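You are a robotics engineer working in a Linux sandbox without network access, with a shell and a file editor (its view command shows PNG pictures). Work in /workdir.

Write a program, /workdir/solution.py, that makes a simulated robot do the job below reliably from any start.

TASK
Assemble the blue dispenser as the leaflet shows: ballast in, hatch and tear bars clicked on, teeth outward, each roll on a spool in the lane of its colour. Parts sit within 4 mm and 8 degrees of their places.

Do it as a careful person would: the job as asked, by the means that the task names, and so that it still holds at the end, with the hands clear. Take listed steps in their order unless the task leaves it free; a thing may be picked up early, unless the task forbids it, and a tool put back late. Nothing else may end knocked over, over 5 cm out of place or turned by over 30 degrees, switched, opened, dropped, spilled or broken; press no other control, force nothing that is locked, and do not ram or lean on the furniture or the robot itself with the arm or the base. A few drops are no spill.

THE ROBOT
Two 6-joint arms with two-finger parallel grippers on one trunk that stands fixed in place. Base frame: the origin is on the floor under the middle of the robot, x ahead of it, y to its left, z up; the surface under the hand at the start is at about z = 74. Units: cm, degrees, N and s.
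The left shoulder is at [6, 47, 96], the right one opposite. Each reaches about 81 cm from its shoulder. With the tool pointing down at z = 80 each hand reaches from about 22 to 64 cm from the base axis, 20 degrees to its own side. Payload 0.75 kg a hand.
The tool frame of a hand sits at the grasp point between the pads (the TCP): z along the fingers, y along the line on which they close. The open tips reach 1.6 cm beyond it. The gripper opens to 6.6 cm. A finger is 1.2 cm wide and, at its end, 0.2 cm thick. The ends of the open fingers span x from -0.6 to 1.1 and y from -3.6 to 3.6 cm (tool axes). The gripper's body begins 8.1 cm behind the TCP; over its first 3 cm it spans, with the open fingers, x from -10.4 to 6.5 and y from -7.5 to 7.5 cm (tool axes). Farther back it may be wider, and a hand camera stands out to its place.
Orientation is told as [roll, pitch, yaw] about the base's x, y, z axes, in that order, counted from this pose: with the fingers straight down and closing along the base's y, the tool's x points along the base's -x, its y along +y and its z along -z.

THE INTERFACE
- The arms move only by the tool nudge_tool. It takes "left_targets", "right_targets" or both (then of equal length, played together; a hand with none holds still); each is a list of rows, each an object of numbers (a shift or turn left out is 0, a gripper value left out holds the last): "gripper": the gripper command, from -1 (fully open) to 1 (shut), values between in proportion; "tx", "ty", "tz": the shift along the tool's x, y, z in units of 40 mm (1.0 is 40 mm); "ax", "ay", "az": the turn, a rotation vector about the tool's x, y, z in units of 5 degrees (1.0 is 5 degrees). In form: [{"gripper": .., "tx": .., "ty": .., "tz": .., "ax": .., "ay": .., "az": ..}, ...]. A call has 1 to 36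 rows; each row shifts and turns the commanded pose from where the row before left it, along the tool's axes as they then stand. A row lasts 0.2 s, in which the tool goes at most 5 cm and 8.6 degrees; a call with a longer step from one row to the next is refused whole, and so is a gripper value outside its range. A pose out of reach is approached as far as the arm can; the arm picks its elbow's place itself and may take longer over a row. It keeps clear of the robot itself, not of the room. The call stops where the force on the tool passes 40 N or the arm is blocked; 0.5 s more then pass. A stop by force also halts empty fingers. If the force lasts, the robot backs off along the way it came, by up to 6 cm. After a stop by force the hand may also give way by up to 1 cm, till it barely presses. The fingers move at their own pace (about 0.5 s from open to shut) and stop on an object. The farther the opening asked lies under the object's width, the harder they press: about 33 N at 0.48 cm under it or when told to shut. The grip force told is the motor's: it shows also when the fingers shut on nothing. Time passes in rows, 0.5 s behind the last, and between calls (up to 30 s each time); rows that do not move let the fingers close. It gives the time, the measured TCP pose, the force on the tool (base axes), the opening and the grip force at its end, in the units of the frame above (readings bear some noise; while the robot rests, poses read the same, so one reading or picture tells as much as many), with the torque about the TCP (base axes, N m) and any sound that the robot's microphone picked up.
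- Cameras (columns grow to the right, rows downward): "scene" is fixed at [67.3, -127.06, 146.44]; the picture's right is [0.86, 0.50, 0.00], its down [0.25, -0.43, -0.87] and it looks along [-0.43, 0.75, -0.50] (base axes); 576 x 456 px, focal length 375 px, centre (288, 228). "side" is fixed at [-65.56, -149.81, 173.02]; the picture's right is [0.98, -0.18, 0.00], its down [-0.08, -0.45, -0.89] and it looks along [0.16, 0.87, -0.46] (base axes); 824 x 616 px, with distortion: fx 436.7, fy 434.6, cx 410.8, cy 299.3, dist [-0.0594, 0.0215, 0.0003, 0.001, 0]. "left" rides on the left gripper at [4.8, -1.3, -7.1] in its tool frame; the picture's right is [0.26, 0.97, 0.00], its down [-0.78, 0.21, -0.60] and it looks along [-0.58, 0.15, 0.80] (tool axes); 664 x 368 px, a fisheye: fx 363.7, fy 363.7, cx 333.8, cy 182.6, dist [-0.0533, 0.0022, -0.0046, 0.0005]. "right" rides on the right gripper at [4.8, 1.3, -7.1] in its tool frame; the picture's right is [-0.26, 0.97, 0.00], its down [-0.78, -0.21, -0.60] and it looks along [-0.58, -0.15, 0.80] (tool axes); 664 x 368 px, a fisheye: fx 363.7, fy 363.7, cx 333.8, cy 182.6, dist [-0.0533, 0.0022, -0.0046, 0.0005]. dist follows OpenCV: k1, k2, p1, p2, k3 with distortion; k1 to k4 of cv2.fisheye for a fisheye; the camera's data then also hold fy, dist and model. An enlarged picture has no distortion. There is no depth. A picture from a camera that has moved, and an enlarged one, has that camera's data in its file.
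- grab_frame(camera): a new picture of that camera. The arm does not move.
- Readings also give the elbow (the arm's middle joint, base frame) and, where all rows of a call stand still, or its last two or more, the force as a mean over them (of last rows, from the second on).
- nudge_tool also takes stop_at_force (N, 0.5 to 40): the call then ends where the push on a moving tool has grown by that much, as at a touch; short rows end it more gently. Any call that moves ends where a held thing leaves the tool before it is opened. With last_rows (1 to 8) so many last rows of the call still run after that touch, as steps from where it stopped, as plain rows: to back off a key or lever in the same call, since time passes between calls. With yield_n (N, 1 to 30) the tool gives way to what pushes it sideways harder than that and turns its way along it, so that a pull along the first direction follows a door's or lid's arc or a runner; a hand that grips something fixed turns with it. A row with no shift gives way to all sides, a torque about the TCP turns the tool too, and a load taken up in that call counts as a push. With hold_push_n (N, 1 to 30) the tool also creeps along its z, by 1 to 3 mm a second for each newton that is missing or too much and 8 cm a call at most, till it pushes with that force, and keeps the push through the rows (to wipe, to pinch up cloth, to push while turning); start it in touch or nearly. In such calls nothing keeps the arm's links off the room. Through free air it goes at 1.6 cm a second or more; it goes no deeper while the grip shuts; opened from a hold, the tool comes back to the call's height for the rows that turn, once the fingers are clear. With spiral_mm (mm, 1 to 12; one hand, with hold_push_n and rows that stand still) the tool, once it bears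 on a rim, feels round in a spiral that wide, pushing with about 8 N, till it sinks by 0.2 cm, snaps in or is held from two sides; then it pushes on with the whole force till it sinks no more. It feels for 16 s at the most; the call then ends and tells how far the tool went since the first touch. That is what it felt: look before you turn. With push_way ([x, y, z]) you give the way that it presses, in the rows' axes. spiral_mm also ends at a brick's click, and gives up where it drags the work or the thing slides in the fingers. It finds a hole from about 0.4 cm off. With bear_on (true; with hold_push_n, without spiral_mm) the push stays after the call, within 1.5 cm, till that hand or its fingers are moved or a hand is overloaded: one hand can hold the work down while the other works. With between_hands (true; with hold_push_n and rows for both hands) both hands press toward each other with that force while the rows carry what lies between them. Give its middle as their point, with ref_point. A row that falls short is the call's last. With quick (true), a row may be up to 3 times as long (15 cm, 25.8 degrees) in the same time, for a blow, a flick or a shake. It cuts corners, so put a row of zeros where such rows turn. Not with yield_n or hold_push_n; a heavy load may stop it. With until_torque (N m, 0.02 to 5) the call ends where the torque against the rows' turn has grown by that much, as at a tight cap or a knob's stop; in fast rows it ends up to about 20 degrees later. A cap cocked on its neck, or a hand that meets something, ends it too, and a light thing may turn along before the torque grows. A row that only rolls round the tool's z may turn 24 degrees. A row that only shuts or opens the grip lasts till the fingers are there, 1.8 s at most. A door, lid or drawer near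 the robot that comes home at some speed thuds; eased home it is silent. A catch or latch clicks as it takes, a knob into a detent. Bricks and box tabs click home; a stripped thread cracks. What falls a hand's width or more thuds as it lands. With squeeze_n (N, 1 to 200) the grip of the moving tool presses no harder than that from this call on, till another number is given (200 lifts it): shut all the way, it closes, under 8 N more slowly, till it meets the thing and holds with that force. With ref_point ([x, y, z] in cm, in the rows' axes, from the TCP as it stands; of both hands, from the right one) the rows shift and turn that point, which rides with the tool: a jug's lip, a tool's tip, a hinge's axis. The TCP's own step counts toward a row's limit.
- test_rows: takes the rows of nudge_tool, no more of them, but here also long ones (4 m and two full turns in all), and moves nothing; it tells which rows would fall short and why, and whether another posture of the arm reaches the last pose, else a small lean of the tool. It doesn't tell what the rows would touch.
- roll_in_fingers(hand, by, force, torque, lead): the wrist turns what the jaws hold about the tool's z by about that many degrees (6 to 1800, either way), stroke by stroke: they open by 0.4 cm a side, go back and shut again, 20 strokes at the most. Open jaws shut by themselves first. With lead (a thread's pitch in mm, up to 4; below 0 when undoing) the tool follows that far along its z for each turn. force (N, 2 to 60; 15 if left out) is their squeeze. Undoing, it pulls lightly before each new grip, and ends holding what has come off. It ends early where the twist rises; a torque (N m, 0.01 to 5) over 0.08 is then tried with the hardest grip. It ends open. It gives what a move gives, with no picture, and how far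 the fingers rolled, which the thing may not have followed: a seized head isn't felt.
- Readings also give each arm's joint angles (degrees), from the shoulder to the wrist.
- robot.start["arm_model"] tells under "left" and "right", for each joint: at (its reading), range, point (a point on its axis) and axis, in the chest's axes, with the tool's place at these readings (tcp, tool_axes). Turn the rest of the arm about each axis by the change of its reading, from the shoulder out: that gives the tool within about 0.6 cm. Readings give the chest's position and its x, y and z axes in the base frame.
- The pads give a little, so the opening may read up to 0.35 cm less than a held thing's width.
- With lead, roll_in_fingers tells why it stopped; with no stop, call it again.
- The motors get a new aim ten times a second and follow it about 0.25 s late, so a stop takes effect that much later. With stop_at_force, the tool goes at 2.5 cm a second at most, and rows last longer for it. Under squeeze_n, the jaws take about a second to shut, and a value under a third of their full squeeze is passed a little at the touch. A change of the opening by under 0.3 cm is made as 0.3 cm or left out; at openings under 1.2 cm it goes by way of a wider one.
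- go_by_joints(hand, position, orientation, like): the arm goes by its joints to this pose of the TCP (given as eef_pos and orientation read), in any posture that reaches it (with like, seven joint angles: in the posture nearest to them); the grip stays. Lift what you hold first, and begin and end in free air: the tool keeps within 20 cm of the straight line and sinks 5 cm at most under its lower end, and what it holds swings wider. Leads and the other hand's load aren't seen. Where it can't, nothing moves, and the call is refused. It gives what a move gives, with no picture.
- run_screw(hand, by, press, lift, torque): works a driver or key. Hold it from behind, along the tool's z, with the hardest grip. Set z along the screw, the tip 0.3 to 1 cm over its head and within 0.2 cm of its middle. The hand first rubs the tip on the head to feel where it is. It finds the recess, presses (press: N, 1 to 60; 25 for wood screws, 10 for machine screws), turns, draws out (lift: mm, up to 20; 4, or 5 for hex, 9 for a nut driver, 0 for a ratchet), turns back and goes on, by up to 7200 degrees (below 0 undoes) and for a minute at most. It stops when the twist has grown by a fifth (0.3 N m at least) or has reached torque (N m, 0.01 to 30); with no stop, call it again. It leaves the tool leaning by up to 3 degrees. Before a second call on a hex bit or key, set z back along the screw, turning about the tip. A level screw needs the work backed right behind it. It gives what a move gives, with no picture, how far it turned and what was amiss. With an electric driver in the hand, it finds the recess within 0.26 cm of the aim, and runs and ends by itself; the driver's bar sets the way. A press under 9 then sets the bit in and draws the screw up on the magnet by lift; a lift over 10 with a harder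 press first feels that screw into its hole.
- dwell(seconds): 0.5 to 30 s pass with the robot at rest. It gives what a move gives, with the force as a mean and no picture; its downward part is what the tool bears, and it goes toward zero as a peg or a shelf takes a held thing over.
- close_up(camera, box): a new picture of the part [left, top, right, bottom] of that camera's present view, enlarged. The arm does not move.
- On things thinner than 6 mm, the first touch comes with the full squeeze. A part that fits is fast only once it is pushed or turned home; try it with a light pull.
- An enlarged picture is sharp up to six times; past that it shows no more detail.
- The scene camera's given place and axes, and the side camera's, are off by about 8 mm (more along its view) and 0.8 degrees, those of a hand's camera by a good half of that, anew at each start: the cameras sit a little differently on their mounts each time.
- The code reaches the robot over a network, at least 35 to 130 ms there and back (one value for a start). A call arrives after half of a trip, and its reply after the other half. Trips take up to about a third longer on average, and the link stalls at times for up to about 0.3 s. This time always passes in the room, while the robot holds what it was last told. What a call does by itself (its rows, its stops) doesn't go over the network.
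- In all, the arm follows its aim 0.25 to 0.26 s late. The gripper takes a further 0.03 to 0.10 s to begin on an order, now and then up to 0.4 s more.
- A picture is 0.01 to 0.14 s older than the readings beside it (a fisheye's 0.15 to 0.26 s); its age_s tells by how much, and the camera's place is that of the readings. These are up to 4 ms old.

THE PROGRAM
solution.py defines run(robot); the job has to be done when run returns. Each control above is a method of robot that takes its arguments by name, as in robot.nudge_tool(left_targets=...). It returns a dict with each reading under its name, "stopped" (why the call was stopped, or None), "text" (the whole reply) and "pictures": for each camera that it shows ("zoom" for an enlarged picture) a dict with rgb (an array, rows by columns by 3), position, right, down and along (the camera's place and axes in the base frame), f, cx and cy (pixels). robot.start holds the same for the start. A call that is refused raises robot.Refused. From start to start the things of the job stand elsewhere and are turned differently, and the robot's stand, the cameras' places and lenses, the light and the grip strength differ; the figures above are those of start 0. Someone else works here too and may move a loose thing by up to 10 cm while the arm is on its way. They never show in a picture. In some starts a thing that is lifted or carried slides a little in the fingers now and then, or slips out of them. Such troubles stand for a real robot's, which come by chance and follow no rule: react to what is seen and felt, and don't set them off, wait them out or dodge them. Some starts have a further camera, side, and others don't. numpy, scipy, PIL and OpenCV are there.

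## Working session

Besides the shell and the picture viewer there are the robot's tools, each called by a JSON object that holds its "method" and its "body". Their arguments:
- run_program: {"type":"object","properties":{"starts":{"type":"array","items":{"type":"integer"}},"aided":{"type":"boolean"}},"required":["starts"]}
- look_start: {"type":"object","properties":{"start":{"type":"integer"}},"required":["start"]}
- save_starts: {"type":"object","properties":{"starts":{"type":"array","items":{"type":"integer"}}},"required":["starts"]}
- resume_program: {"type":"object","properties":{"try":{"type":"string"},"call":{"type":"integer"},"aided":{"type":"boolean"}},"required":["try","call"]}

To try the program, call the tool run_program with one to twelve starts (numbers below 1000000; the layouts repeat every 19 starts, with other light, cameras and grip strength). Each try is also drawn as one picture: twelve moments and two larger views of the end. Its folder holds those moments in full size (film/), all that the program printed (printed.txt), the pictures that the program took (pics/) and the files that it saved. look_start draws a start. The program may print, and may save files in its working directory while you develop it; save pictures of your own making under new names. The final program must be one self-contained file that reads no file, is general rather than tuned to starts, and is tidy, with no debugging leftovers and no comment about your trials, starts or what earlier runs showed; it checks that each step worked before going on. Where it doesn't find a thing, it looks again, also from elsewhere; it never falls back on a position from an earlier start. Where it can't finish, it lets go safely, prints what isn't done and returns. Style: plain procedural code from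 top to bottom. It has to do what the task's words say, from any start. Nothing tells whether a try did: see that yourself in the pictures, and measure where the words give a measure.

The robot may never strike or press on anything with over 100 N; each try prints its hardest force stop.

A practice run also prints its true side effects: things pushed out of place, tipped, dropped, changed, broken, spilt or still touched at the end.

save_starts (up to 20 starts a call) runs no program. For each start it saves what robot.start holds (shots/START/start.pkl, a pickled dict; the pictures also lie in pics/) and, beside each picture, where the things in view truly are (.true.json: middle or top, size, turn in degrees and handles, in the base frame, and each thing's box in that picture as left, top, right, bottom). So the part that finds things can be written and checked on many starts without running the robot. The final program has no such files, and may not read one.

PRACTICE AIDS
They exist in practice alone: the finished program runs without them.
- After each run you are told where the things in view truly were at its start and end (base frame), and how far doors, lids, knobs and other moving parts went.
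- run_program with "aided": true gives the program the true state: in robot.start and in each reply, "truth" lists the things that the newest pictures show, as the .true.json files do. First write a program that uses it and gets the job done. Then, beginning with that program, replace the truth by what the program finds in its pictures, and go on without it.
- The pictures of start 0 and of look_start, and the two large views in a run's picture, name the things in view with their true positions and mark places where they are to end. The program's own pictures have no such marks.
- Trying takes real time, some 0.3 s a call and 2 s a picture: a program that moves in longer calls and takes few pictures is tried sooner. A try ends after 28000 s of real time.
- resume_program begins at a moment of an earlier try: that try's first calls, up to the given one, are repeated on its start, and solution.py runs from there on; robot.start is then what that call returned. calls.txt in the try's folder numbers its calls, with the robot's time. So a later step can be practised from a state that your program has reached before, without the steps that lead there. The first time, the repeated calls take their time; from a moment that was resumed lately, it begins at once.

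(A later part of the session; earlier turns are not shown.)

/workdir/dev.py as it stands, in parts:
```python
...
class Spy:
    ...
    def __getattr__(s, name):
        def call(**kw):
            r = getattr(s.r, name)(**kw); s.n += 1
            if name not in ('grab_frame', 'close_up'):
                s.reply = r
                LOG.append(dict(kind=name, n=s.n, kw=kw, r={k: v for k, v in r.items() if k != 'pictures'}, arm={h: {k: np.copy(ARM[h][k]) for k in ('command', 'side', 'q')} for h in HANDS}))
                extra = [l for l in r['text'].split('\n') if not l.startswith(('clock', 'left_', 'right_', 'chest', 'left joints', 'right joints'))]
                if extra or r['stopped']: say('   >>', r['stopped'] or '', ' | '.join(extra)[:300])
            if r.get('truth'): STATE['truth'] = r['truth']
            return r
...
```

{"method": "run_program", "body": {"starts": [3,0], "aided": true}}

```text
start 3: the program ran to its end; ended at 1118 s after 593 calls; force stops 1, the hardest at 40 N; side effects: none; picture: runs/020_start3/film.png
truly, at the start (base frame, cm): blue dispenser body middle [47.0, -9.1, 78.6], turned -78.0 degrees; axle spool middle [36.9, 5.8, 76.7], turned 101.0 degrees; cream stay tape roll middle [51.2, -31.1, 75.5], turned -36.0 degrees; axle spool middle [46.8, 7.7, 76.7], turned 101.0 degrees; purple stay tape roll middle [55.9, 21.9, 75.5], turned 83.0 degrees; axle spool middle [56.6, 9.5, 76.7], turned 101.0 degrees; red stay tape roll middle [31.2, 18.3, 75.5], turned 97.0 degrees; iron ballast weight middle [31.6, -11.7, 75.0], turned 83.0 degrees; steel tear bar middle [40.0, -34.3, 74.5], turned -16.0 degrees; steel tear bar middle [62.9, -24.5, 74.5], turned 172.0 degrees; steel tear bar middle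 [33.9, -28.5, 74.5], turned -79.0 degrees; black ballast hatch middle [61.1, -49.5, 74.9], turned 165.0 degrees; spool board middle [46.8, 7.7, 74.6], turned -79.0 degrees
truly, at the end (base frame, cm): blue dispenser body middle [46.8, -9.2, 78.6], turned -78.0 degrees; axle spool middle [49.4, -2.9, 81.2], turned 11.0 degrees; cream stay tape roll middle [49.4, -2.9, 81.0], turned -168.0 degrees; axle spool middle [46.5, 7.5, 76.7], turned 108.0 degrees; purple stay tape roll middle [46.4, 7.6, 76.7], turned 108.0 degrees; axle spool middle [56.5, 9.1, 76.7], turned 100.0 degrees; red stay tape roll middle [31.2, 18.3, 75.5], turned 97.0 degrees; iron ballast weight middle [41.5, -10.3, 76.4], turned 102.0 degrees; steel tear bar middle [38.4, -16.6, 81.9], turned -79.0 degrees; steel tear bar middle [37.3, -11.1, 81.8], turned -79.0 degrees; steel tear bar middle [36.2, -5.6, 81.8], turned -79.0 degrees; black ballast hatch middle [41.6, -10.2, 78.5], turned -78.0 degrees; long partition middle [48.8, -70.7, 76.8], turned -81.0 degrees; long partition middle [53.3, -70.0, 76.8], turned -81.0 degrees
Trying again, as the reel does not go in.
Trying again, as the roll slipped out of the fingers.
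Trying again, as the reel is not where it was.
Trying again, as the roll is not where it was.
Trying again, as the roll is not where it was.
Stopped, as no roll of this lane's colour is in sight. Not done: the roll of lane 2, the roll of lane 3.
seated 6 calls 593 real 1003

start 0: the program ran to its end; ended at 426 s after 213 calls; force stops 0; side effects: none; picture: runs/020_start0/film.png
truly, at the start (base frame, cm): blue dispenser body middle [48.7, 1.8, 78.6], turned -71.0 degrees; axle spool middle [38.3, 17.6, 76.7], turned 97.0 degrees; cream stay tape roll middle [70.6, -33.5, 75.5], turned 12.0 degrees; axle spool middle [50.8, 33.2, 76.2], turned -39.0 degrees; purple stay tape roll middle [65.6, 34.3, 75.5], turned -18.0 degrees; axle spool middle [58.1, 19.9, 76.7], turned 97.0 degrees; red stay tape roll middle [30.3, 27.9, 75.5], turned 93.0 degrees; iron ballast weight middle [56.1, -29.0, 75.0], turned 65.0 degrees; steel tear bar middle [37.4, -25.6, 74.5], turned 122.0 degrees; steel tear bar middle [41.0, -14.9, 74.5], turned 68.0 degrees; steel tear bar middle [55.4, -17.6, 74.5], turned 159.0 degrees; black ballast hatch middle [65.8, -18.3, 74.9], turned 50.0 degrees; spool board middle [48.2, 18.8, 74.6], turned -83.0 degrees
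truly, at the end (base frame, cm): blue dispenser body middle [48.7, 1.8, 78.6], turned -71.0 degrees; axle spool middle [38.3, 17.6, 76.7], turned 97.0 degrees; cream stay tape roll middle [70.6, -33.5, 75.5], turned 12.0 degrees; axle spool middle [50.8, 33.2, 76.2], turned -39.0 degrees; purple stay tape roll middle [65.6, 34.3, 75.5], turned -18.0 degrees; axle spool middle [58.1, 19.9, 76.7], turned 97.0 degrees; red stay tape roll middle [30.3, 27.9, 75.5], turned 93.0 degrees; iron ballast weight middle [52.8, -27.9, 75.1], turned 73.0 degrees; steel tear bar middle [37.4, -25.6, 74.5], turned 122.0 degrees; steel tear bar middle [41.0, -14.9, 74.5], turned 68.0 degrees; steel tear bar middle [55.4, -17.6, 74.5], turned 159.0 degrees; black ballast hatch middle [65.8, -18.3, 74.9], turned 50.0 degrees; long partition middle [50.4, -60.9, 76.8], turned -82.0 degrees; long partition middle [54.9, -60.2, 76.8], turned -82.0 degrees; spool board middle [48.2, 18.8, 74.6], turned -83.0 degrees; short partition middle [59.3, -59.6, 76.8], turned -82.0 degrees
Trying again, as the ballast slipped out of the fingers.
Trying again, as no ballast is in sight.
Trying again, as no ballast is in sight.
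Trying again, as no ballast is in sight.
Stopped, as no ballast is in sight. Not done: the ballast, the hatch, a tear bar, a tear bar, a tear bar, the roll of lane 1, the roll of lane 2, the roll of lane 3.
seated 0 calls 213 real 305
```

```bash
cd /workdir && cut -c1-210 runs/020_start3/trace.txt | sed -n 1,330p
```

```text
   0 find_body
   5 learn_arms body
  34 take_survey .
  65      take_stock body[48,-9] roll[32,18] roll[51,-32] roll[57,21] spool[38,5] spool[57,9] spool[48,7] board[48,7] hatch[61,-50] ballast[32,-12] bar[40,-35] bar[63,-25] bar[34,-29] (0 calls)
  65 CHECKPOINT
  65 ===== fit_ballast () real 111 clock 124.9
  65      plan ((0.96 right w1.1/t14 0) place 1) (0 calls)
  65 take ballast (0.96 right w1.1/t14 0)
  66    >> stopped in row 18 (right hand): the force on the tool passed its limit at 40 N (the readings are from after the stop); the commanded pose is now the measured one stops so far: 1, the hardest at 40 N 
  67    >>  stops so far: 1, the hardest at 40 N
  68      fit ballast q=0.78 [-0.07 -0.03 -0.01  0.13  0.3   0.06] 
  69    >>  stops so far: 1, the hardest at 40 N
  70    >>  stops so far: 1, the hardest at 40 N
  71    >>  stops so far: 1, the hardest at 40 N
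  71      settle 0.12 (3 calls)
  72    >>  stops so far: 1, the hardest at 40 N
  73    >>  stops so far: 1, the hardest at 40 N
  74    >>  stops so far: 1, the hardest at 40 N
  74      shut_on 1.15 (1 calls)
  75    >>  stops so far: 1, the hardest at 40 N
  76      fit ballast q=0.75 [ 0.03  0.01 -0.01  0.03 -0.5  -0.1 ] 
  76      plan ((0 right w1.1/t14 None) place 1) (0 calls)
  76 line_up ballast body [ 0.  -5.4  1. ] 3.40
  77    >>  stops so far: 1, the hardest at 40 N
  78      fit ballast q=0.78 [ 0.09  0.02 -0.21  0.76  0.3   0.02] 
  78      fit body    q=0.69 [ 0.   -0.1   0.01 -0.03  0.23 -0.42] 
  78      see_seat [-0.1   0.25  4.74] ang 1.1 (1 calls)
  79    >>  stops so far: 1, the hardest at 40 N
  80    >>  stops so far: 1, the hardest at 40 N
  81    >>  stops so far: 1, the hardest at 40 N
  82    >>  stops so far: 1, the hardest at 40 N
  83    >>  stops so far: 1, the hardest at 40 N
  84    >>  stops so far: 1, the hardest at 40 N
  85    >>  stops so far: 1, the hardest at 40 N
  86    >>  stops so far: 1, the hardest at 40 N
  87    >>  stops so far: 1, the hardest at 40 N
  87      settle 0.10 (7 calls)
  88      fit ballast q=0.81 [-0.09 -0.01 -0.02 -0.38  0.37 -0.14] 
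  88      fit body    q=0.58 [-0.07 -0.04 -0.04 -0.35  0.24  0.37] 
  88      see_seat [ 0.2  -0.    3.45] ang 1.1 (1 calls)
  89    >>  stops so far: 1, the hardest at 40 N
  90    >>  stops so far: 1, the hardest at 40 N
  91    >>  stops so far: 1, the hardest at 40 N
  92    >>  stops so far: 1, the hardest at 40 N
  93    >>  stops so far: 1, the hardest at 40 N
  94    >>  stops so far: 1, the hardest at 40 N
  94      settle 0.03 (4 calls)
  95      fit ballast q=0.79 [-0.    0.    0.    0.2   0.    0.01] 
  95      fit body    q=0.63 [ 0.05  0.04  0.01  0.19 -0.15 -0.2 ] 
  95      see_seat [-0.05 -0.03  3.33] ang 0.8 (1 calls)
  96    >>  stops so far: 1, the hardest at 40 N
  96      press 4/17 [0.09 0.   1.95] ang 0.8 F [2.9, 0.4, 5.4] (1 calls)
  97    >>  stops so far: 1, the hardest at 40 N
  97      press 6/13 [0.15 0.02 1.29] ang 0.6 F [1.6, -1.8, 8.7] (1 calls)
  98    >>  stops so far: 1, the hardest at 40 N
  98      press 9/11 [0.15 0.06 1.29] ang 0.6 F [-1.1, -4.3, 11.0] (1 calls)
  99    >>  stops so far: 1, the hardest at 40 N
  99      press 1/8 [0.15 0.04 1.29] ang 0.7 F [0.0, -3.6, 2.9] (1 calls)
 100    >>  stops so far: 1, the hardest at 40 N
 101      fit ballast q=0.51 [  0.39  -0.11  -0.09  -3.02 -10.22  -0.31] 
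 101      fit ballast q=0.51 [ 0.17 -0.17 -0.31 -3.29 -5.97 -1.4 ] many
 101      plan ((0 right w1.1/t9 None) place 1) (0 calls)
 101 line_up ballast body [ 0.  -5.4  1. ] 3.40
 102    >>  stops so far: 1, the hardest at 40 N
 103      fit ballast q=0.42 [-0.    0.01  0.02  0.04 -0.33 -0.15] 
 103      fit ballast q=0.77 [ 0.34  0.06  0.37  0.07 -9.92  1.12] many
 103      fit body    q=0.74 [ 0.03 -0.06  0.03  0.16 -0.01 -0.02] 
 103      see_seat [-0.75 -0.59  5.72] ang 10.2 (1 calls)
 104    >>  stops so far: 1, the hardest at 40 N
 105    >>  stops so far: 1, the hardest at 40 N
 106    >>  stops so far: 1, the hardest at 40 N
 107    >>  stops so far: 1, the hardest at 40 N
 108    >>  stops so far: 1, the hardest at 40 N
 109    >>  stops so far: 1, the hardest at 40 N
 110    >>  stops so far: 1, the hardest at 40 N
 111    >>  stops so far: 1, the hardest at 40 N
 111      settle 0.06 (6 calls)
 112      fit ballast q=0.82 [ 0.01  0.01 -0.03  0.26 -0.14 -0.09] 
 112      fit body    q=0.72 [ 0.   -0.03  0.01  0.05 -0.04 -0.11] 
 112      see_seat [0.06 0.02 3.43] ang 0.2 (1 calls)
 113    >>  stops so far: 1, the hardest at 40 N
 113      press 4/18 [0.01 0.12 0.09] ang 0.2 F [0.4, -0.7, 8.0] (1 calls)
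 114    >>  stops so far: 1, the hardest at 40 N
 114      press 1/8 [0.01 0.11 0.09] ang 0.2 F [0.4, 0.0, 4.0] (1 calls)
 114 let_go ballast 0.50
 115    >>  stops so far: 1, the hardest at 40 N
 116    >>  stops so far: 1, the hardest at 40 N
 116 confirm right ballast body [ 0.  -5.4  1. ] 0.30
 117      fit body    q=0.68 [ 0.02 -0.01  0.03 -0.46 -0.29 -0.04] 
 117      see_seat [-0.    0.11  0.03] ang 0.5 (1 calls)
 117      fit ballast q=0.74 [-0.04  0.21  0.04  0.99  0.32  0.11] 
 117 CHECKPOINT
 117 ===== fit_hatch () real 183 clock 232.5
 117      plan ((0.64 right w1.1/t0 1) place 1) (0 calls)
 117 take hatch (0.64 right w1.1/t0 1)
 118    >>  stops so far: 1, the hardest at 40 N
 119      fit hatch   q=0.85 [ 0.02  0.05  0.24 -0.15  0.18 -0.49] 
 120    >>  stops so far: 1, the hardest at 40 N
 120      settle 0.08 (1 calls)
 121    >>  stops so far: 1, the hardest at 40 N
 122    >>  stops so far: 1, the hardest at 40 N
 123    >>  stops so far: 1, the hardest at 40 N
 123      shut_on 1.08 (1 calls)
 124    >>  stops so far: 1, the hardest at 40 N
 125      fit hatch   q=0.79 [ 0.02  0.05 -0.03  0.2   0.36 -0.19] 
 125      plan ((0 right w1.1/t1 None) place 1) (0 calls)
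 125 line_up hatch body [ 0.  -5.4  3.3] 0.90
 126    >>  stops so far: 1, the hardest at 40 N
 127      fit hatch   q=0.80 [ 0.02 -0.02 -0.02 -0.61  0.07  0.06] 
 127      fit body    q=0.73 [-0.06  0.06 -0.01  0.44  0.19  0.03] 
 127      see_seat [0.21 0.16 3.01] ang 1.7 (1 calls)
 128    >>  stops so far: 1, the hardest at 40 N
 129    >>  stops so far: 1, the hardest at 40 N
 130    >>  stops so far: 1, the hardest at 40 N
 130      settle 0.04 (1 calls)
 131      fit hatch   q=0.84 [ 0.02  0.   -0.02  0.22 -0.05 -0.05] 
 131      fit body    q=0.66 [ 0.   -0.01 -0.    0.09 -0.15  0.15] 
 131      see_seat [-0.   -0.04  0.89] ang 0.5 (1 calls)
 132    >>  stops so far: 1, the hardest at 40 N
 132      press 4/6 [0.01 0.05 0.27] ang 0.7 F [-1.0, 1.6, 11.3] (1 calls)
 133    >>  heard: snap | stops so far: 1, the hardest at 40 N
 133      press 30/10 [0.01 0.09 0.08] ang 0.9 F [-11.0, -10.4, 33.3] (1 calls)
 134    >>  stops so far: 1, the hardest at 40 N
 134      press 1/10 [ 0.01 -0.02  0.1 ] ang 0.8 F [-6.7, -7.9, 0.7] (1 calls)
 134 let_go hatch 1.00
 135    >>  stops so far: 1, the hardest at 40 N
 136    >>  stops so far: 1, the hardest at 40 N
 136 confirm right hatch body [ 0.  -5.4  3.3] 0.30
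 137      fit body    q=0.74 [-0.    0.01  0.02  0.12 -0.03 -0.09] 
 137      see_seat [ 0.01 -0.02  0.09] ang 0.7 (1 calls)
 137      fit hatch   q=0.80 [-0.05 -0.01 -0.03  1.23 -0.04 -0.13] 
 137 CHECKPOINT
 137 ===== fit_bar () real 211 clock 268.7
 137      plan ((0.56 right w3.4/t14 0) place 0) (0 calls)
 137 take bar (0.56 right w3.4/t14 0)
 138    >>  stops so far: 1, the hardest at 40 N
 139      fit bar     q=0.65 [  0.11  -0.62  -0.02  -0.02   0.14 179.  ] 
 139      plan ((0.47 right w3.4/t0 0) place 0) (0 calls)
 139 take bar (0.47 right w3.4/t0 0)
 140    >>  stops so far: 1, the hardest at 40 N
 141      fit bar     q=0.81 [-0.01 -0.02  0.03  0.04  0.2   0.24] 
 142    >>  stops so far: 1, the hardest at 40 N
 143    >>  stops so far: 1, the hardest at 40 N
 144    >>  stops so far: 1, the hardest at 40 N
 145    >>  stops so far: 1, the hardest at 40 N
 145      settle 0.02 (4 calls)
 146    >>  stops so far: 1, the hardest at 40 N
 147    >>  stops so far: 1, the hardest at 40 N
 148    >>  stops so far: 1, the hardest at 40 N
 148      shut_on 3.33 (1 calls)
 149    >>  stops so far: 1, the hardest at 40 N
 150      fit bar     q=0.87 [-0.1   0.12 -0.05 -0.08  0.9   0.3 ] 
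 150      plan ((0 right w3.4/t1 None) place 0) (0 calls)
 150 line_up bar body [-5.6 -9.5  7. ] 1.00
 151    >>  stops so far: 1, the hardest at 40 N
 152      fit bar     q=0.94 [ 0.01  0.05 -0.02  3.52 -0.29 -0.17] 
 152      fit body    q=0.81 [ 0.02 -0.01 -0.   -0.08 -0.13 -0.14] 
 152      see_seat [0.05 0.19 2.61] ang 3.7 (1 calls)
 153    >>  stops so far: 1, the hardest at 40 N
 154    >>  stops so far: 1, the hardest at 40 N
 155    >>  stops so far: 1, the hardest at 40 N
 156    >>  stops so far: 1, the hardest at 40 N
 157    >>  stops so far: 1, the hardest at 40 N
 158    >>  stops so far: 1, the hardest at 40 N
 159    >>  stops so far: 1, the hardest at 40 N
 160    >>  stops so far: 1, the hardest at 40 N
 160      settle 0.08 (6 calls)
 161      fit bar     q=0.92 [-0.   -0.    0.01  0.12  0.13  0.08] 
 161      fit body    q=0.78 [ 0.11 -0.04 -0.1  -0.17 -0.29 -0.01] 
 161      see_seat [-0.17 -0.02  0.96] ang 0.3 (1 calls)
 162    >>  stops so far: 1, the hardest at 40 N
 163    >>  stops so far: 1, the hardest at 40 N
 164    >>  stops so far: 1, the hardest at 40 N
 165    >>  stops so far: 1, the hardest at 40 N
 166    >>  stops so far: 1, the hardest at 40 N
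 167    >>  stops so far: 1, the hardest at 40 N
 168    >>  stops so far: 1, the hardest at 40 N
 169    >>  stops so far: 1, the hardest at 40 N
 170    >>  stops so far: 1, the hardest at 40 N
 171    >>  stops so far: 1, the hardest at 40 N
 171      settle 0.05 (8 calls)
 172      fit bar     q=0.94 [ 0.    0.01 -0.01  0.16 -0.   -0.05] 
 172      fit body    q=0.78 [-0.1   0.05  0.04 -0.03 -0.14  0.02] 
 172      see_seat [ 0.11 -0.07  0.82] ang 0.2 (1 calls)
 173    >>  stops so far: 1, the hardest at 40 N
 174    >>  stops so far: 1, the hardest at 40 N
 175    >>  stops so far: 1, the hardest at 40 N
 176    >>  stops so far: 1, the hardest at 40 N
 177    >>  stops so far: 1, the hardest at 40 N
 178    >>  stops so far: 1, the hardest at 40 N
 179    >>  stops so far: 1, the hardest at 40 N
 180    >>  stops so far: 1, the hardest at 40 N
 180      settle 0.08 (6 calls)
 181      fit bar     q=0.94 [-0.   -0.   -0.   -0.03  0.07  0.02] 
 181      fit body    q=0.79 [-0.04 -0.01  0.01 -0.06 -0.08  0.04] 
 181      see_seat [ 0.11 -0.01  0.89] ang 0.2 (1 calls)
 182    >>  stops so far: 1, the hardest at 40 N
 182      press 4/6 [-0.    0.09  0.18] ang 0.7 F [1.7, 4.1, 8.2] (1 calls)
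 183    >>  heard: snap | stops so far: 1, the hardest at 40 N
 183      press 30/10 [ 0.01  0.2  -0.26] ang 1.4 F [-1.5, -1.1, 34.8] (1 calls)
 184    >>  stops so far: 1, the hardest at 40 N
 184      press 1/10 [ 0.07  0.1  -0.26] ang 0.9 F [-5.6, -8.2, 4.0] (1 calls)
 184 let_go bar 1.00
 185    >>  stops so far: 1, the hardest at 40 N
 186    >>  stops so far: 1, the hardest at 40 N
 186 confirm right bar body [-5.6 -9.5  7. ] 0.30
 187      fit body    q=0.77 [ 0.03  0.    0.04 -0.07 -0.14  0.09] 
 187      see_seat [ 0.03  0.11 -0.29] ang 1.0 (1 calls)
 187      fit bar     q=0.84 [-0.05 -0.09  0.35  0.39  0.5   0.06] 
 187 CHECKPOINT
 187 ===== fit_bar () real 281 clock 349.0
 187      plan ((0.59 right w3.4/t0 0) place 1) (0 calls)
 187 take bar (0.59 right w3.4/t0 0)
 188    >>  stops so far: 1, the hardest at 40 N
 189      fit bar     q=0.65 [  0.01  -0.47  -0.04  -0.05   0.27 180.  ] 
 189      plan ((0.41 right w3.4/t0 0) place 1) (0 calls)
 189 take bar (0.41 right w3.4/t0 0)
 190    >>  stops so far: 1, the hardest at 40 N
 191      fit bar     q=0.90 [-0.02  0.04  0.02 -0.1   0.14  0.44] 
 192    >>  stops so far: 1, the hardest at 40 N
 193    >>  stops so far: 1, the hardest at 40 N
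 194    >>  stops so far: 1, the hardest at 40 N
 194      settle 0.05 (3 calls)
 195    >>  stops so far: 1, the hardest at 40 N
 196    >>  stops so far: 1, the hardest at 40 N
 197    >>  stops so far: 1, the hardest at 40 N
 197      shut_on 3.36 (1 calls)
 198    >>  stops so far: 1, the hardest at 40 N
 199      fit bar     q=0.85 [ 0.01  0.01  0.01 -0.26 -0.07  0.11] 
 199      plan ((0 right w3.4/t0 None) place 1) (0 calls)
 199 line_up bar body [ 5.6 -9.5  7. ] 1.00
 200    >>  stops so far: 1, the hardest at 40 N
 201      fit bar     q=0.90 [-0.03  0.05 -0.01  3.53  0.83  0.39] 
 201      fit body    q=0.78 [ 0.   -0.02  0.02 -0.06 -0.1  -0.03] 
 201      see_seat [-0.3   0.06  2.28] ang 3.7 (1 calls)
 202    >>  stops so far: 1, the hardest at 40 N
 203    >>  stops so far: 1, the hardest at 40 N
 204    >>  stops so far: 1, the hardest at 40 N
 204      settle 0.06 (1 calls)
 205      fit bar     q=0.91 [-0.   -0.    0.    0.09  0.02  0.03] 
 205      fit body    q=0.79 [ 0.01  0.    0.01 -0.05 -0.04  0.  ] 
 205      see_seat [-0.02  0.01  1.16] ang 0.3 (1 calls)
 206    >>  stops so far: 1, the hardest at 40 N
 206      press 4/6 [-0.04  0.08  0.19] ang 0.4 F [1.1, 0.7, 10.4] (1 calls)
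 207    >>  heard: snap | stops so far: 1, the hardest at 40 N
 207      press 30/10 [-0.02  0.13 -0.13] ang 0.7 F [-6.4, -5.7, 33.4] (1 calls)
 208    >>  heard: pop | stops so far: 1, the hardest at 40 N
 208      press 1/10 [0.03 0.04 0.03] ang 0.2 F [-1.2, -0.9, 1.4] (1 calls)
 208 let_go bar 1.00
 209    >>  stops so far: 1, the hardest at 40 N
 210    >>  stops so far: 1, the hardest at 40 N
 210 confirm right bar body [ 5.6 -9.5  7. ] 0.30
 211      fit body    q=0.80 [-0.01 -0.    0.01 -0.05 -0.05  0.06] 
 211      see_seat [0.03 0.03 0.03] ang 0.3 (1 calls)
 211      fit bar     q=0.86 [-0.02 -0.04  0.14  1.19  1.   -0.08] 
 211 CHECKPOINT
 211 ===== fit_bar () real 317 clock 395.2
 211      plan ((2.61 right w3.4/t26 0) place 0) (0 calls)
 211 take bar (2.61 right w3.4/t26 0)
 212    >>  stops so far: 1, the hardest at 40 N
 213      fit bar     q=0.55 [  0.13  -0.6    0.06  -0.01   0.04 179.73] 
 213      plan ((2.49 right w3.4/t26 0) place 0) (0 calls)
 213 take bar (2.49 right w3.4/t26 0)
 214    >>  stops so far: 1, the hardest at 40 N
 215      fit bar     q=0.54 [-0.01 -0.02  0.09 -0.01  0.02 -0.13] 
 216    >>  stops so far: 1, the hardest at 40 N
 217    >>  stops so far: 1, the hardest at 40 N
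 217      settle 0.06 (2 calls)
 218    >>  stops so far: 1, the hardest at 40 N
 219    >>  stops so far: 1, the hardest at 40 N
 220    >>  stops so far: 1, the hardest at 40 N
 220      shut_on 3.33 (1 calls)
 221    >>  stops so far: 1, the hardest at 40 N
 222      fit bar     q=0.55 [-0.28 -0.02  0.01 -0.15  1.89  0.09] 
 222      fit bar     q=0.78 [-0.22  0.05 -0.    4.68 -1.05  0.4 ] many
 222      plan ((0 right w3.4/t31 None) place 0) (0 calls)
 222 line_up bar body [ 0.  -9.5  7. ] 1.00
 223    >>  stops so far: 1, the hardest at 40 N
 224      fit bar     q=0.82 [-0.01  0.    0.01  0.76  0.64 -0.09] 
 224      fit body    q=0.82 [ 0.05  0.03 -0.05  0.05 -0.03 -0.09] 
 224      see_seat [-0.17  0.32  3.57] ang 2.2 (1 calls)
 225    >>  stops so far: 1, the hardest at 40 N
 226    >>  stops so far: 1, the hardest at 40 N
 227    >>  stops so far: 1, the hardest at 40 N
 228    >>  stops so far: 1, the hardest at 40 N
 229    >>  stops so far: 1, the hardest at 40 N
 230    >>  stops so far: 1, the hardest at 40 N
 230      settle 0.07 (4 calls)
 231      fit bar     q=0.88 [ 0.   -0.    0.   -0.18  0.02 -0.02] 
 231      fit body    q=0.80 [-0.02  0.01 -0.03  0.11 -0.07  0.04] 
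 231      see_seat [0.   0.04 1.15] ang 0.2 (1 calls)
 232    >>  stops so far: 1, the hardest at 40 N
 232      press 4/6 [-0.01  0.08  0.24] ang 0.4 F [5.0, 4.5, 8.4] (1 calls)
 233    >>  heard: snap | stops so far: 1, the hardest at 40 N
 233      press 30/10 [ 0.02  0.17 -0.18] ang 0.9 F [-2.6, -6.1, 32.9] (1 calls)
 234    >>  stops so far: 1, the hardest at 40 N
 234      press 1/10 [ 0.02  0.12 -0.17] ang 0.9 F [-7.1, -5.9, 4.9] (1 calls)
 234 let_go bar 1.00
 235    >>  stops so far: 1, the hardest at 40 N
 236    >>  stops so far: 1, the hardest at 40 N
 236 confirm right bar body [ 0.  -9.5  7. ] 0.30
 237      fit body    q=0.76 [-0.    0.03 -0.   -0.13 -0.05  0.08] 
 237      see_seat [ 0.01  0.07 -0.24] ang 1.0 (1 calls)
 237      fit bar     q=0.77 [-0.05 -0.13  0.2  -2.14  2.89 -0.81] 
 237 CHECKPOINT
 237 ===== fit_roll (0,) real 354 clock 439.7
 237 slip_on roll
 237      plan ((0.57 right w1.5/t14 22) place 21) (0 calls)
 237 take roll (0.57 right w1.5/t14 22)
 238    >>  stops so far: 1, the hardest at 40 N
 239      fit roll    q=0.96 [-0.02  0.08  0.07  0.17 -0.17 -0.24] 
 240    >>  stops so far: 1, the hardest at 40 N
 241    >>  stops so far: 1, the hardest at 40 N
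 241      settle 0.11 (2 calls)
 242    >>  stops so far: 1, the hardest at 40 N
 243    >>  stops so far: 1, the hardest at 40 N
 244    >>  stops so far: 1, the hardest at 40 N
 244      shut_on 1.47 (1 calls)
 245    >>  stops so far: 1, the hardest at 40 N
 246      fit roll    q=0.47 [-0.1   0.01 -0.09 -0.25  1.11 -0.01] 
 246      fit roll    q=0.47 [-0.1   0.01 -0.09 -0.25  1.11 -0.01] many
 246      plan ((0 right w1.5/t13 None) place 20) (0 calls)
 246 line_up roll spool [0. 0. 0.] 3.50
 247    >>  stops so far: 1, the hardest at 40 N
 248      fit roll    q=0.50 [-0.05  0.01 -0.05  0.34  0.27 -0.01] 
 248      fit roll    q=0.50 [-0.04  0.01 -0.05  0.36  0.23 -1.24] many
 248      fit spool   q=0.73 [-0.06  0.21 -0.03 -0.07  0.09  3.49] 
 248      see_seat [0.17 0.26 5.21] ang 0.7 (1 calls)
 249    >>  stops so far: 1, the hardest at 40 N
 250    >>  stops so far: 1, the hardest at 40 N
```

```bash
cd /workdir && cut -c1-330 runs/020_start0/trace.txt
```

```text
   0 find_body
   5 learn_arms body
  35 take_survey .
  66      take_stock body[50,1] roll[31,28] roll[67,34] roll[71,-34] spool[39,17] spool[58,19] spool[51,33] board[49,18] hatch[66,-19] ballast[57,-30] bar[41,-15] bar[56,-18] bar[38,-26] (0 calls)
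  66 CHECKPOINT
  66 ===== fit_ballast () real 117 clock 140.0
  66      plan ((1.06 right w1.1/t26 0) place 1) (0 calls)
  66 take ballast (1.06 right w1.1/t26 0)
  68      fit ballast q=0.75 [-0.03 -0.14  0.21 -0.3   0.01 -0.34] 
  69      settle 0.06 (1 calls)
  72      shut_on 1.16 (1 calls)
  74      fit ballast q=0.72 [ 0.05  0.06 -0.01  0.16 -0.39  0.34] 
  74      plan ((0 right w1.1/t26 None) place 1) (0 calls)
  74 line_up ballast body [ 0.  -5.4  1. ] 3.40
  75    >> stopped in row 4 (right hand): the held thing left the tool; the commanded pose is now the measured one stopped in row 4 (right hand): the held thing left the tool; the commanded pose is now the measured one
  75   !! line_up the ballast slipped out of the fingers
  75 recover
  78 take_survey .
 110      take_stock body[50,1] roll[31,28] roll[67,34] roll[71,-34] spool[39,17] board[49,18] hatch[66,-19] bar[41,-15] bar[56,-18] bar[38,-26] spool[52,33] spool[59,20] (0 calls)
 110 recover
 112 take_survey .
 144      take_stock body[50,1] roll[31,28] roll[67,34] roll[71,-34] spool[39,17] board[49,18] hatch[66,-19] bar[41,-15] bar[56,-18] bar[38,-26] spool[52,33] spool[59,20] (0 calls)
 144 recover
 146 take_survey .
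 178      take_stock body[50,1] roll[31,28] roll[67,34] roll[71,-34] spool[39,17] board[49,18] hatch[66,-19] bar[41,-15] bar[56,-18] bar[38,-26] spool[52,33] spool[59,20] (0 calls)
 178 recover
 180 take_survey .
 212      take_stock body[50,1] roll[31,28] roll[67,34] roll[71,-34] spool[39,17] board[49,18] hatch[66,-19] bar[41,-15] bar[56,-18] bar[38,-26] spool[52,33] spool[59,20] (0 calls)
 213 END real 305
```

```bash
cd /workdir && sed -i "s/'chest', 'left joints', 'right joints'))\]/'chest', 'left joints', 'right joints', 'stops so far'))]/" dev.py && cat > tr.sh <<'EOF'
#!/bin/bash
# tr.sh RUN START FROM TO
f=$(ls -d runs/$(printf %03d $1)_start$2)/trace.txt
grep -v ">>  stops so far" $f | sed 's/ | stops so far.*//; s/ (1 calls)//; s/ (0 calls)//; s/  */ /g' | awk -v a=${3:-0} -v b=${4:-99999} '$1>=a && $1<=b' | cut -c1-170
EOF
chmod +x tr.sh; ./tr.sh 20 3 250 480 | grep -v settle
```

```text
 251 fit roll q=0.54 [-0.01 -0. 0. -0.08 0.1 -0. ] 
 251 fit roll q=0.54 [-0.01 -0. 0. -0.08 0.1 -0. ] many
 251 fit spool q=0.82 [ 0.02 0.02 -0.03 -0.1 0.14 1.61] 
 251 see_seat [ 0.04 -0.02 3.65] ang 0.2
 252 press 3/18 [-0.18 0.17 2.75] ang 0.8 F [3.4, 4.9, 6.0]
 253 press 5/16 [-0.31 0.16 2.68] ang 1.0 F [1.4, 1.3, 7.1]
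 254 press 7/16 [-0.12 0.07 0.99] ang 0.6 F [-2.6, -2.0, 7.1]
 255 press 1/8 [-0.14 0.11 1. ] ang 0.7 F [0.8, 1.1, 4.8]
 255 let_go roll 1.60
 258 fit reel q=0.56 [ 0.09 0.14 0.01 0.55 0.35 -0.75] 
 258 plan ((0.41 left w2.0/t0 0) pass .)
 258 take reel (0.41 left w2.0/t0 0)
 261 fit reel q=0.66 [-0.13 -0.13 0.02 0.37 0.01 -0.06] 
 265 shut_on 1.82
 267 fit reel q=0.50 [ 0.07 0.13 0.01 -0.39 -0.15 -0. ] 
 267 fit reel q=0.41 [ 0.02 -0.03 -0.06 -0.32 -1.15 -0. ] many
 267 plan ((0 left w2.0/t0 None) pass .)
 267 pass_over reel .
 269 fit reel q=0.51 [ 0.04 0.01 -0.07 0.8 -0.77 -0. ] 
 269 fit reel q=0.52 [ 0.12 -0.1 -0.39 2.14 -3.2 1.26] many
 271 fit reel q=0.44 [-0.28 -0.24 0.43 0.39 0.35 0. ] 
 277 shut_on 2.94
 280 fit reel q=0.56 [-0.01 -0.14 -0.16 0.95 0.83 -0. ] 
 280 fit reel q=0.73 [ -0.24 0.12 -0.36 3.13 1.45 -11.3 ] many
 281 plan ((0 right w3.0/t87 None) place 11)
 281 line_up reel body [-5.6 3.8 6.9] 8.20
 283 fit reel q=0.67 [-0.06 0.1 -0.02 0.45 -0.74 0. ] 
 283 fit body q=0.83 [-0.1 -0.15 -0. 0.03 -0.01 -0.89] 
 283 see_seat [ 0.25 0.24 10.37] ang 0.7
 291 fit reel q=0.66 [-0.13 -0.3 -0. 0. 0.02 0. ] 
 291 fit body q=0.92 [ 0.11 0.04 -0.02 -0.18 0.12 0.83] 
 291 see_seat [-0.16 0. 7.87] ang 0.8
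 300 fit reel q=0.62 [ 0.03 -0.02 0. -0.01 -0. 0. ] 
 300 fit body q=0.91 [ 0. 0. -0.04 -0.14 -0.02 -0.06] 
 300 see_seat [ 0.06 -0.05 8.29] ang 0.3
 300 enter_lane reel [50. -3.3 81. ]
 301 press 2/32 [-0.15 0.13 7.84] ang 0.5 F [1.3, 3.2, 6.2]
 302 press 1/8 [-0.15 0.13 7.84] ang 0.5 F [2.6, 3.4, 5.3]
 304 fit reel q=0.62 [-0.05 0.04 -0. 0. 0.02 0. ] 
 304 plan ((0 right w3.0/t87 None) place 11)
 304 line_up reel body [-5.6 3.8 6.9] 8.20
 306 fit reel q=0.55 [-0.04 0.1 -0.03 0.25 -0.26 0.01] 
 306 fit reel q=0.60 [ 0.34 0.51 -0.02 0.33 -0.34 0. ] many
 306 fit body q=0.75 [-0.15 -0.07 0.06 0.06 0.03 -0.89] 
 306 see_seat [ 0.15 0.04 10.07] ang 0.6
 315 fit reel q=0.49 [ 0.16 0.31 -0.04 0.09 0.14 -0. ] 
 315 fit reel q=0.64 [ -1.08 -0.51 -0.02 -0.64 1.33 -15.21] many
 315 fit body q=0.80 [ 0.11 0.07 -0.02 -0.25 0.21 0.68] 
 315 see_seat [-0.07 -0.8 7.66] ang 1.3
 321 fit reel q=0.61 [ 0.08 -0.07 0.01 -0.06 0.03 -0. ] 
 321 fit body q=0.96 [ 0.04 -0.08 -0.01 -0.08 0.08 0.26] 
 321 see_seat [-0. 0.2 8.24] ang 0.1
 330 fit reel q=0.62 [ 0.03 -0.03 -0. -0. 0. 0. ] 
 330 fit body q=1.00 [ 0.02 0.06 -0.01 -0.09 0.06 -0.01] 
 330 see_seat [-0.01 -0.04 8.3 ] ang 0.1
 330 enter_lane reel [50. -3.3 81. ]
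 331 press 2/32 [-0.22 0.09 7.53] ang 0.3 F [-0.1, 1.6, 4.9]
 332 press 1/8 [-0.22 0.09 7.53] ang 0.3 F [-0.6, -0.9, 3.6]
 334 fit reel q=0.63 [ 0.01 0.02 -0. 0.04 -0.03 0. ] 
 334 plan ((0 right w3.0/t87 None) place 9)
 334 line_up reel body [-5.6 3.8 6.9] 8.20
 336 fit reel q=0.62 [-0. -0.02 -0. 0.03 -0.03 0. ] 
 336 fit body q=0.62 [-0.13 -0.04 0.03 0.07 -0.15 -0.88] 
 336 see_seat [0.32 0.13 9.79] ang 0.2
 343 fit reel q=0.61 [ 0.09 -0.03 -0. 0.07 -0.08 -0. ] 
 343 fit body q=0.78 [ 0.04 0.02 0. -0.11 0.22 0.47] 
 343 see_seat [-0.02 0.04 8.28] ang 0.8
 343 enter_lane reel [50. -3.3 81.1]
 344 press 2/32 [-0.18 0.18 7.68] ang 0.6 F [0.9, 2.6, 7.3]
 345 press 1/8 [-0.18 0.18 7.68] ang 0.6 F [-0.1, -0.1, 3.7]
 347 fit reel q=0.61 [ 0.06 -0.04 -0. -0.04 0.06 0. ] 
 347 recover
 348 plan ((0 right w3.0/t87 None) place 9)
 348 line_up reel body [-5.6 3.8 6.9] 8.20
 350 fit reel q=0.63 [ 0.06 -0.05 0. 0.05 -0.07 0. ] 
 350 fit body q=0.75 [-0.09 -0.04 0.06 0.08 -0.02 -0.43] 
 350 see_seat [0.06 0.11 9.77] ang 0.0
 360 fit reel q=0.62 [-0.03 -0.3 0. 0.32 -0.43 0.01] 
 360 fit body q=0.88 [ 0.15 0.04 -0.05 -0.11 0.07 0.58] 
 360 see_seat [-0.11 -0.07 8.22] ang 1.0
 370 fit reel q=0.62 [ 0. -0. -0. 0.01 -0.02 -0. ] 
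 370 fit body q=0.91 [-0. 0.02 -0.03 -0.09 0.16 0.22] 
 370 see_seat [-0.06 0.02 8. ] ang 0.4
 370 enter_lane reel [50. -3.3 81. ]
 371 press 2/31 [-0.16 0.39 7.66] ang 0.7 F [11.9, 16.2, 7.5]
 372 press 1/8 [-0.16 0.39 7.66] ang 0.7 F [13.2, 19.3, 7.6]
 374 fit reel q=0.61 [-0.03 0.02 -0. -0.01 0.02 -0. ] 
 374 plan ((0 right w3.0/t87 None) place 9)
 374 line_up reel body [-5.6 3.8 6.9] 8.20
 376 fit reel q=0.62 [ 0. -0.01 -0. 0.03 -0.03 -0. ] 
 376 fit body q=0.74 [-0.1 -0.04 -0. -0. 0.05 -0.59] 
 376 see_seat [ 0.02 -0.06 10.11] ang 0.6
 387 fit reel q=0.64 [-0.01 -0.01 -0. -0.02 0.03 -0. ] 
 387 fit body q=0.95 [ 0.1 0.06 -0.03 -0.11 0.21 0.68] 
 387 see_seat [-0.02 -0.06 8.18] ang 0.8
 387 enter_lane reel [50. -3.3 81. ]
 388 press 2/32 [-0.18 0.13 7.62] ang 0.6 F [0.4, 3.0, 9.2]
 389 press 1/8 [-0.18 0.13 7.63] ang 0.6 F [5.3, 8.2, 8.7]
 391 fit reel q=0.60 [ 0.01 0.01 -0. 0.01 0.01 -0. ] 
 391 fit reel q=0.68 [ 0.39 -0.15 0.36 -3.35 -2.06 12.04] many
 391 plan ((0 right w3.0/t90 None) place 10)
 391 line_up reel body [-5.6 3.8 6.9] 8.20
 393 fit reel q=0.71 [ 0. 0. -0. 0.06 -0. 0.01] 
 393 fit body q=0.92 [-0.06 -0. 0.06 -0. 0.08 -0.37] 
 393 see_seat [ 0.05 -0.19 8.98] ang 0.9
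 398 fit reel q=0.68 [-0. -0. 0.01 -0.09 -0.02 0. ] 
 398 fit body q=0.90 [ 0.01 0. 0.06 -0.07 0.03 0.04] 
 398 see_seat [0.04 0.04 8.14] ang 0.2
 398 enter_lane reel [50. -3.3 81.1]
 399 press 2/32 [-0.01 0.74 3.89] ang 1.4 F [2.7, 3.8, 4.3]
 400 press 1/8 [-0.02 0.75 3.78] ang 1.4 F [1.5, 1.5, 4.1]
 406 press 4/17 [ 0.05 0.11 -0.02] ang 0.1 F [-0.1, 2.1, 7.1]
 407 press 1/8 [ 0.05 0.11 -0.02] ang 0.1 F [-0.3, 1.1, 5.1]
 407 let_go reel 1.00
 409 confirm right reel body [-5.6 3.8 6.9] 0.40
 410 fit body q=0.66 [ 0.06 -0.06 0.06 -0.2 -0.17 0.05] 
 410 see_seat [0.02 0.16 0.01] ang 0.2
 410 fit reel q=0.79 [-0.2 0. 0. -0.11 0.15 0.01] 
 410 CHECKPOINT
 410 ===== fit_roll (1,) real 723 clock 770.9
 410 slip_on roll
 410 plan ((0.41 left w1.5/t0 3) place 37)
 410 take roll (0.41 left w1.5/t0 3)
 413 fit roll q=0.85 [-0.2 0.12 -0.02 0.1 0. -0.18] 
 419 shut_on 1.33
 421 fit roll q=0.40 [ 0.17 -0.11 -0. -0.36 0.22 0. ] 
 421 fit roll q=0.47 [ 0.09 -0.04 -0.18 1.95 -4.23 1.93] many
 421 plan ((0 left w1.5/t5 None) place 42)
 421 line_up roll spool [0. 0. 0.] 3.50
 422 >> stopped in row 5 (left hand): the held thing left the tool; the commanded pose is now the measured one stops so far: 1, the hardest at 40 N | stopped in row 5 (le
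 422 !! line_up the roll slipped out of the fingers
 422 !! slip_on the roll slipped out of the fingers
 422 recover
 425 take_survey .
 456 take_stock body[47,-10] roll[32,18] reel[50,-3] spool[57,9] board[48,7] hatch[42,-11] ballast[42,-11] bar[39,-17] bar[38,-11] bar[37,-6] roll[55,24] spool[47,8]
 456 slip_on roll
 456 plan ((0.41 left w1.5/t0 0) place 37)
 456 take roll (0.41 left w1.5/t0 0)
 459 fit roll q=0.83 [-0.2 -0.12 -0.03 0.14 0.03 -1.04] 
 467 shut_on 1.36
 469 fit roll q=0.35 [ 0.28 0.2 0.18 -1.42 -0.05 -0. ] 
 469 fit roll q=0.62 [ 0.37 0.3 -0.19 1.59 -0.88 7.91] many
 469 plan ((0 left w1.5/t2 None) place 40)
 469 line_up roll spool [0. 0. 0.] 3.50
 471 fit roll q=0.73 [ 0.03 -0.01 -0.05 0.18 -0.92 0.01] 
 471 fit spool q=0.72 [ 0.13 0.03 -0.02 -0.03 0.11 -2.13] 
 471 see_seat [-0.05 0. 5.91] ang 1.4
 478 fit roll q=0.73 [-0.01 0. -0. 0.03 0.02 0. ] 
 478 fit spool q=0.75 [-0.04 0.01 -0.03 0.08 0.09 -2.15] 
 478 see_seat [0.05 0.02 3.34] ang 0.1
 479 press 3/18 [ 0.11 -0.03 1.86] ang 0.2 F [2.7, -2.0, 2.8]
 480 press 5/13 [0.16 0.01 0.6 ] ang 0.3 F [3.0, -1.3, 5.1]
```

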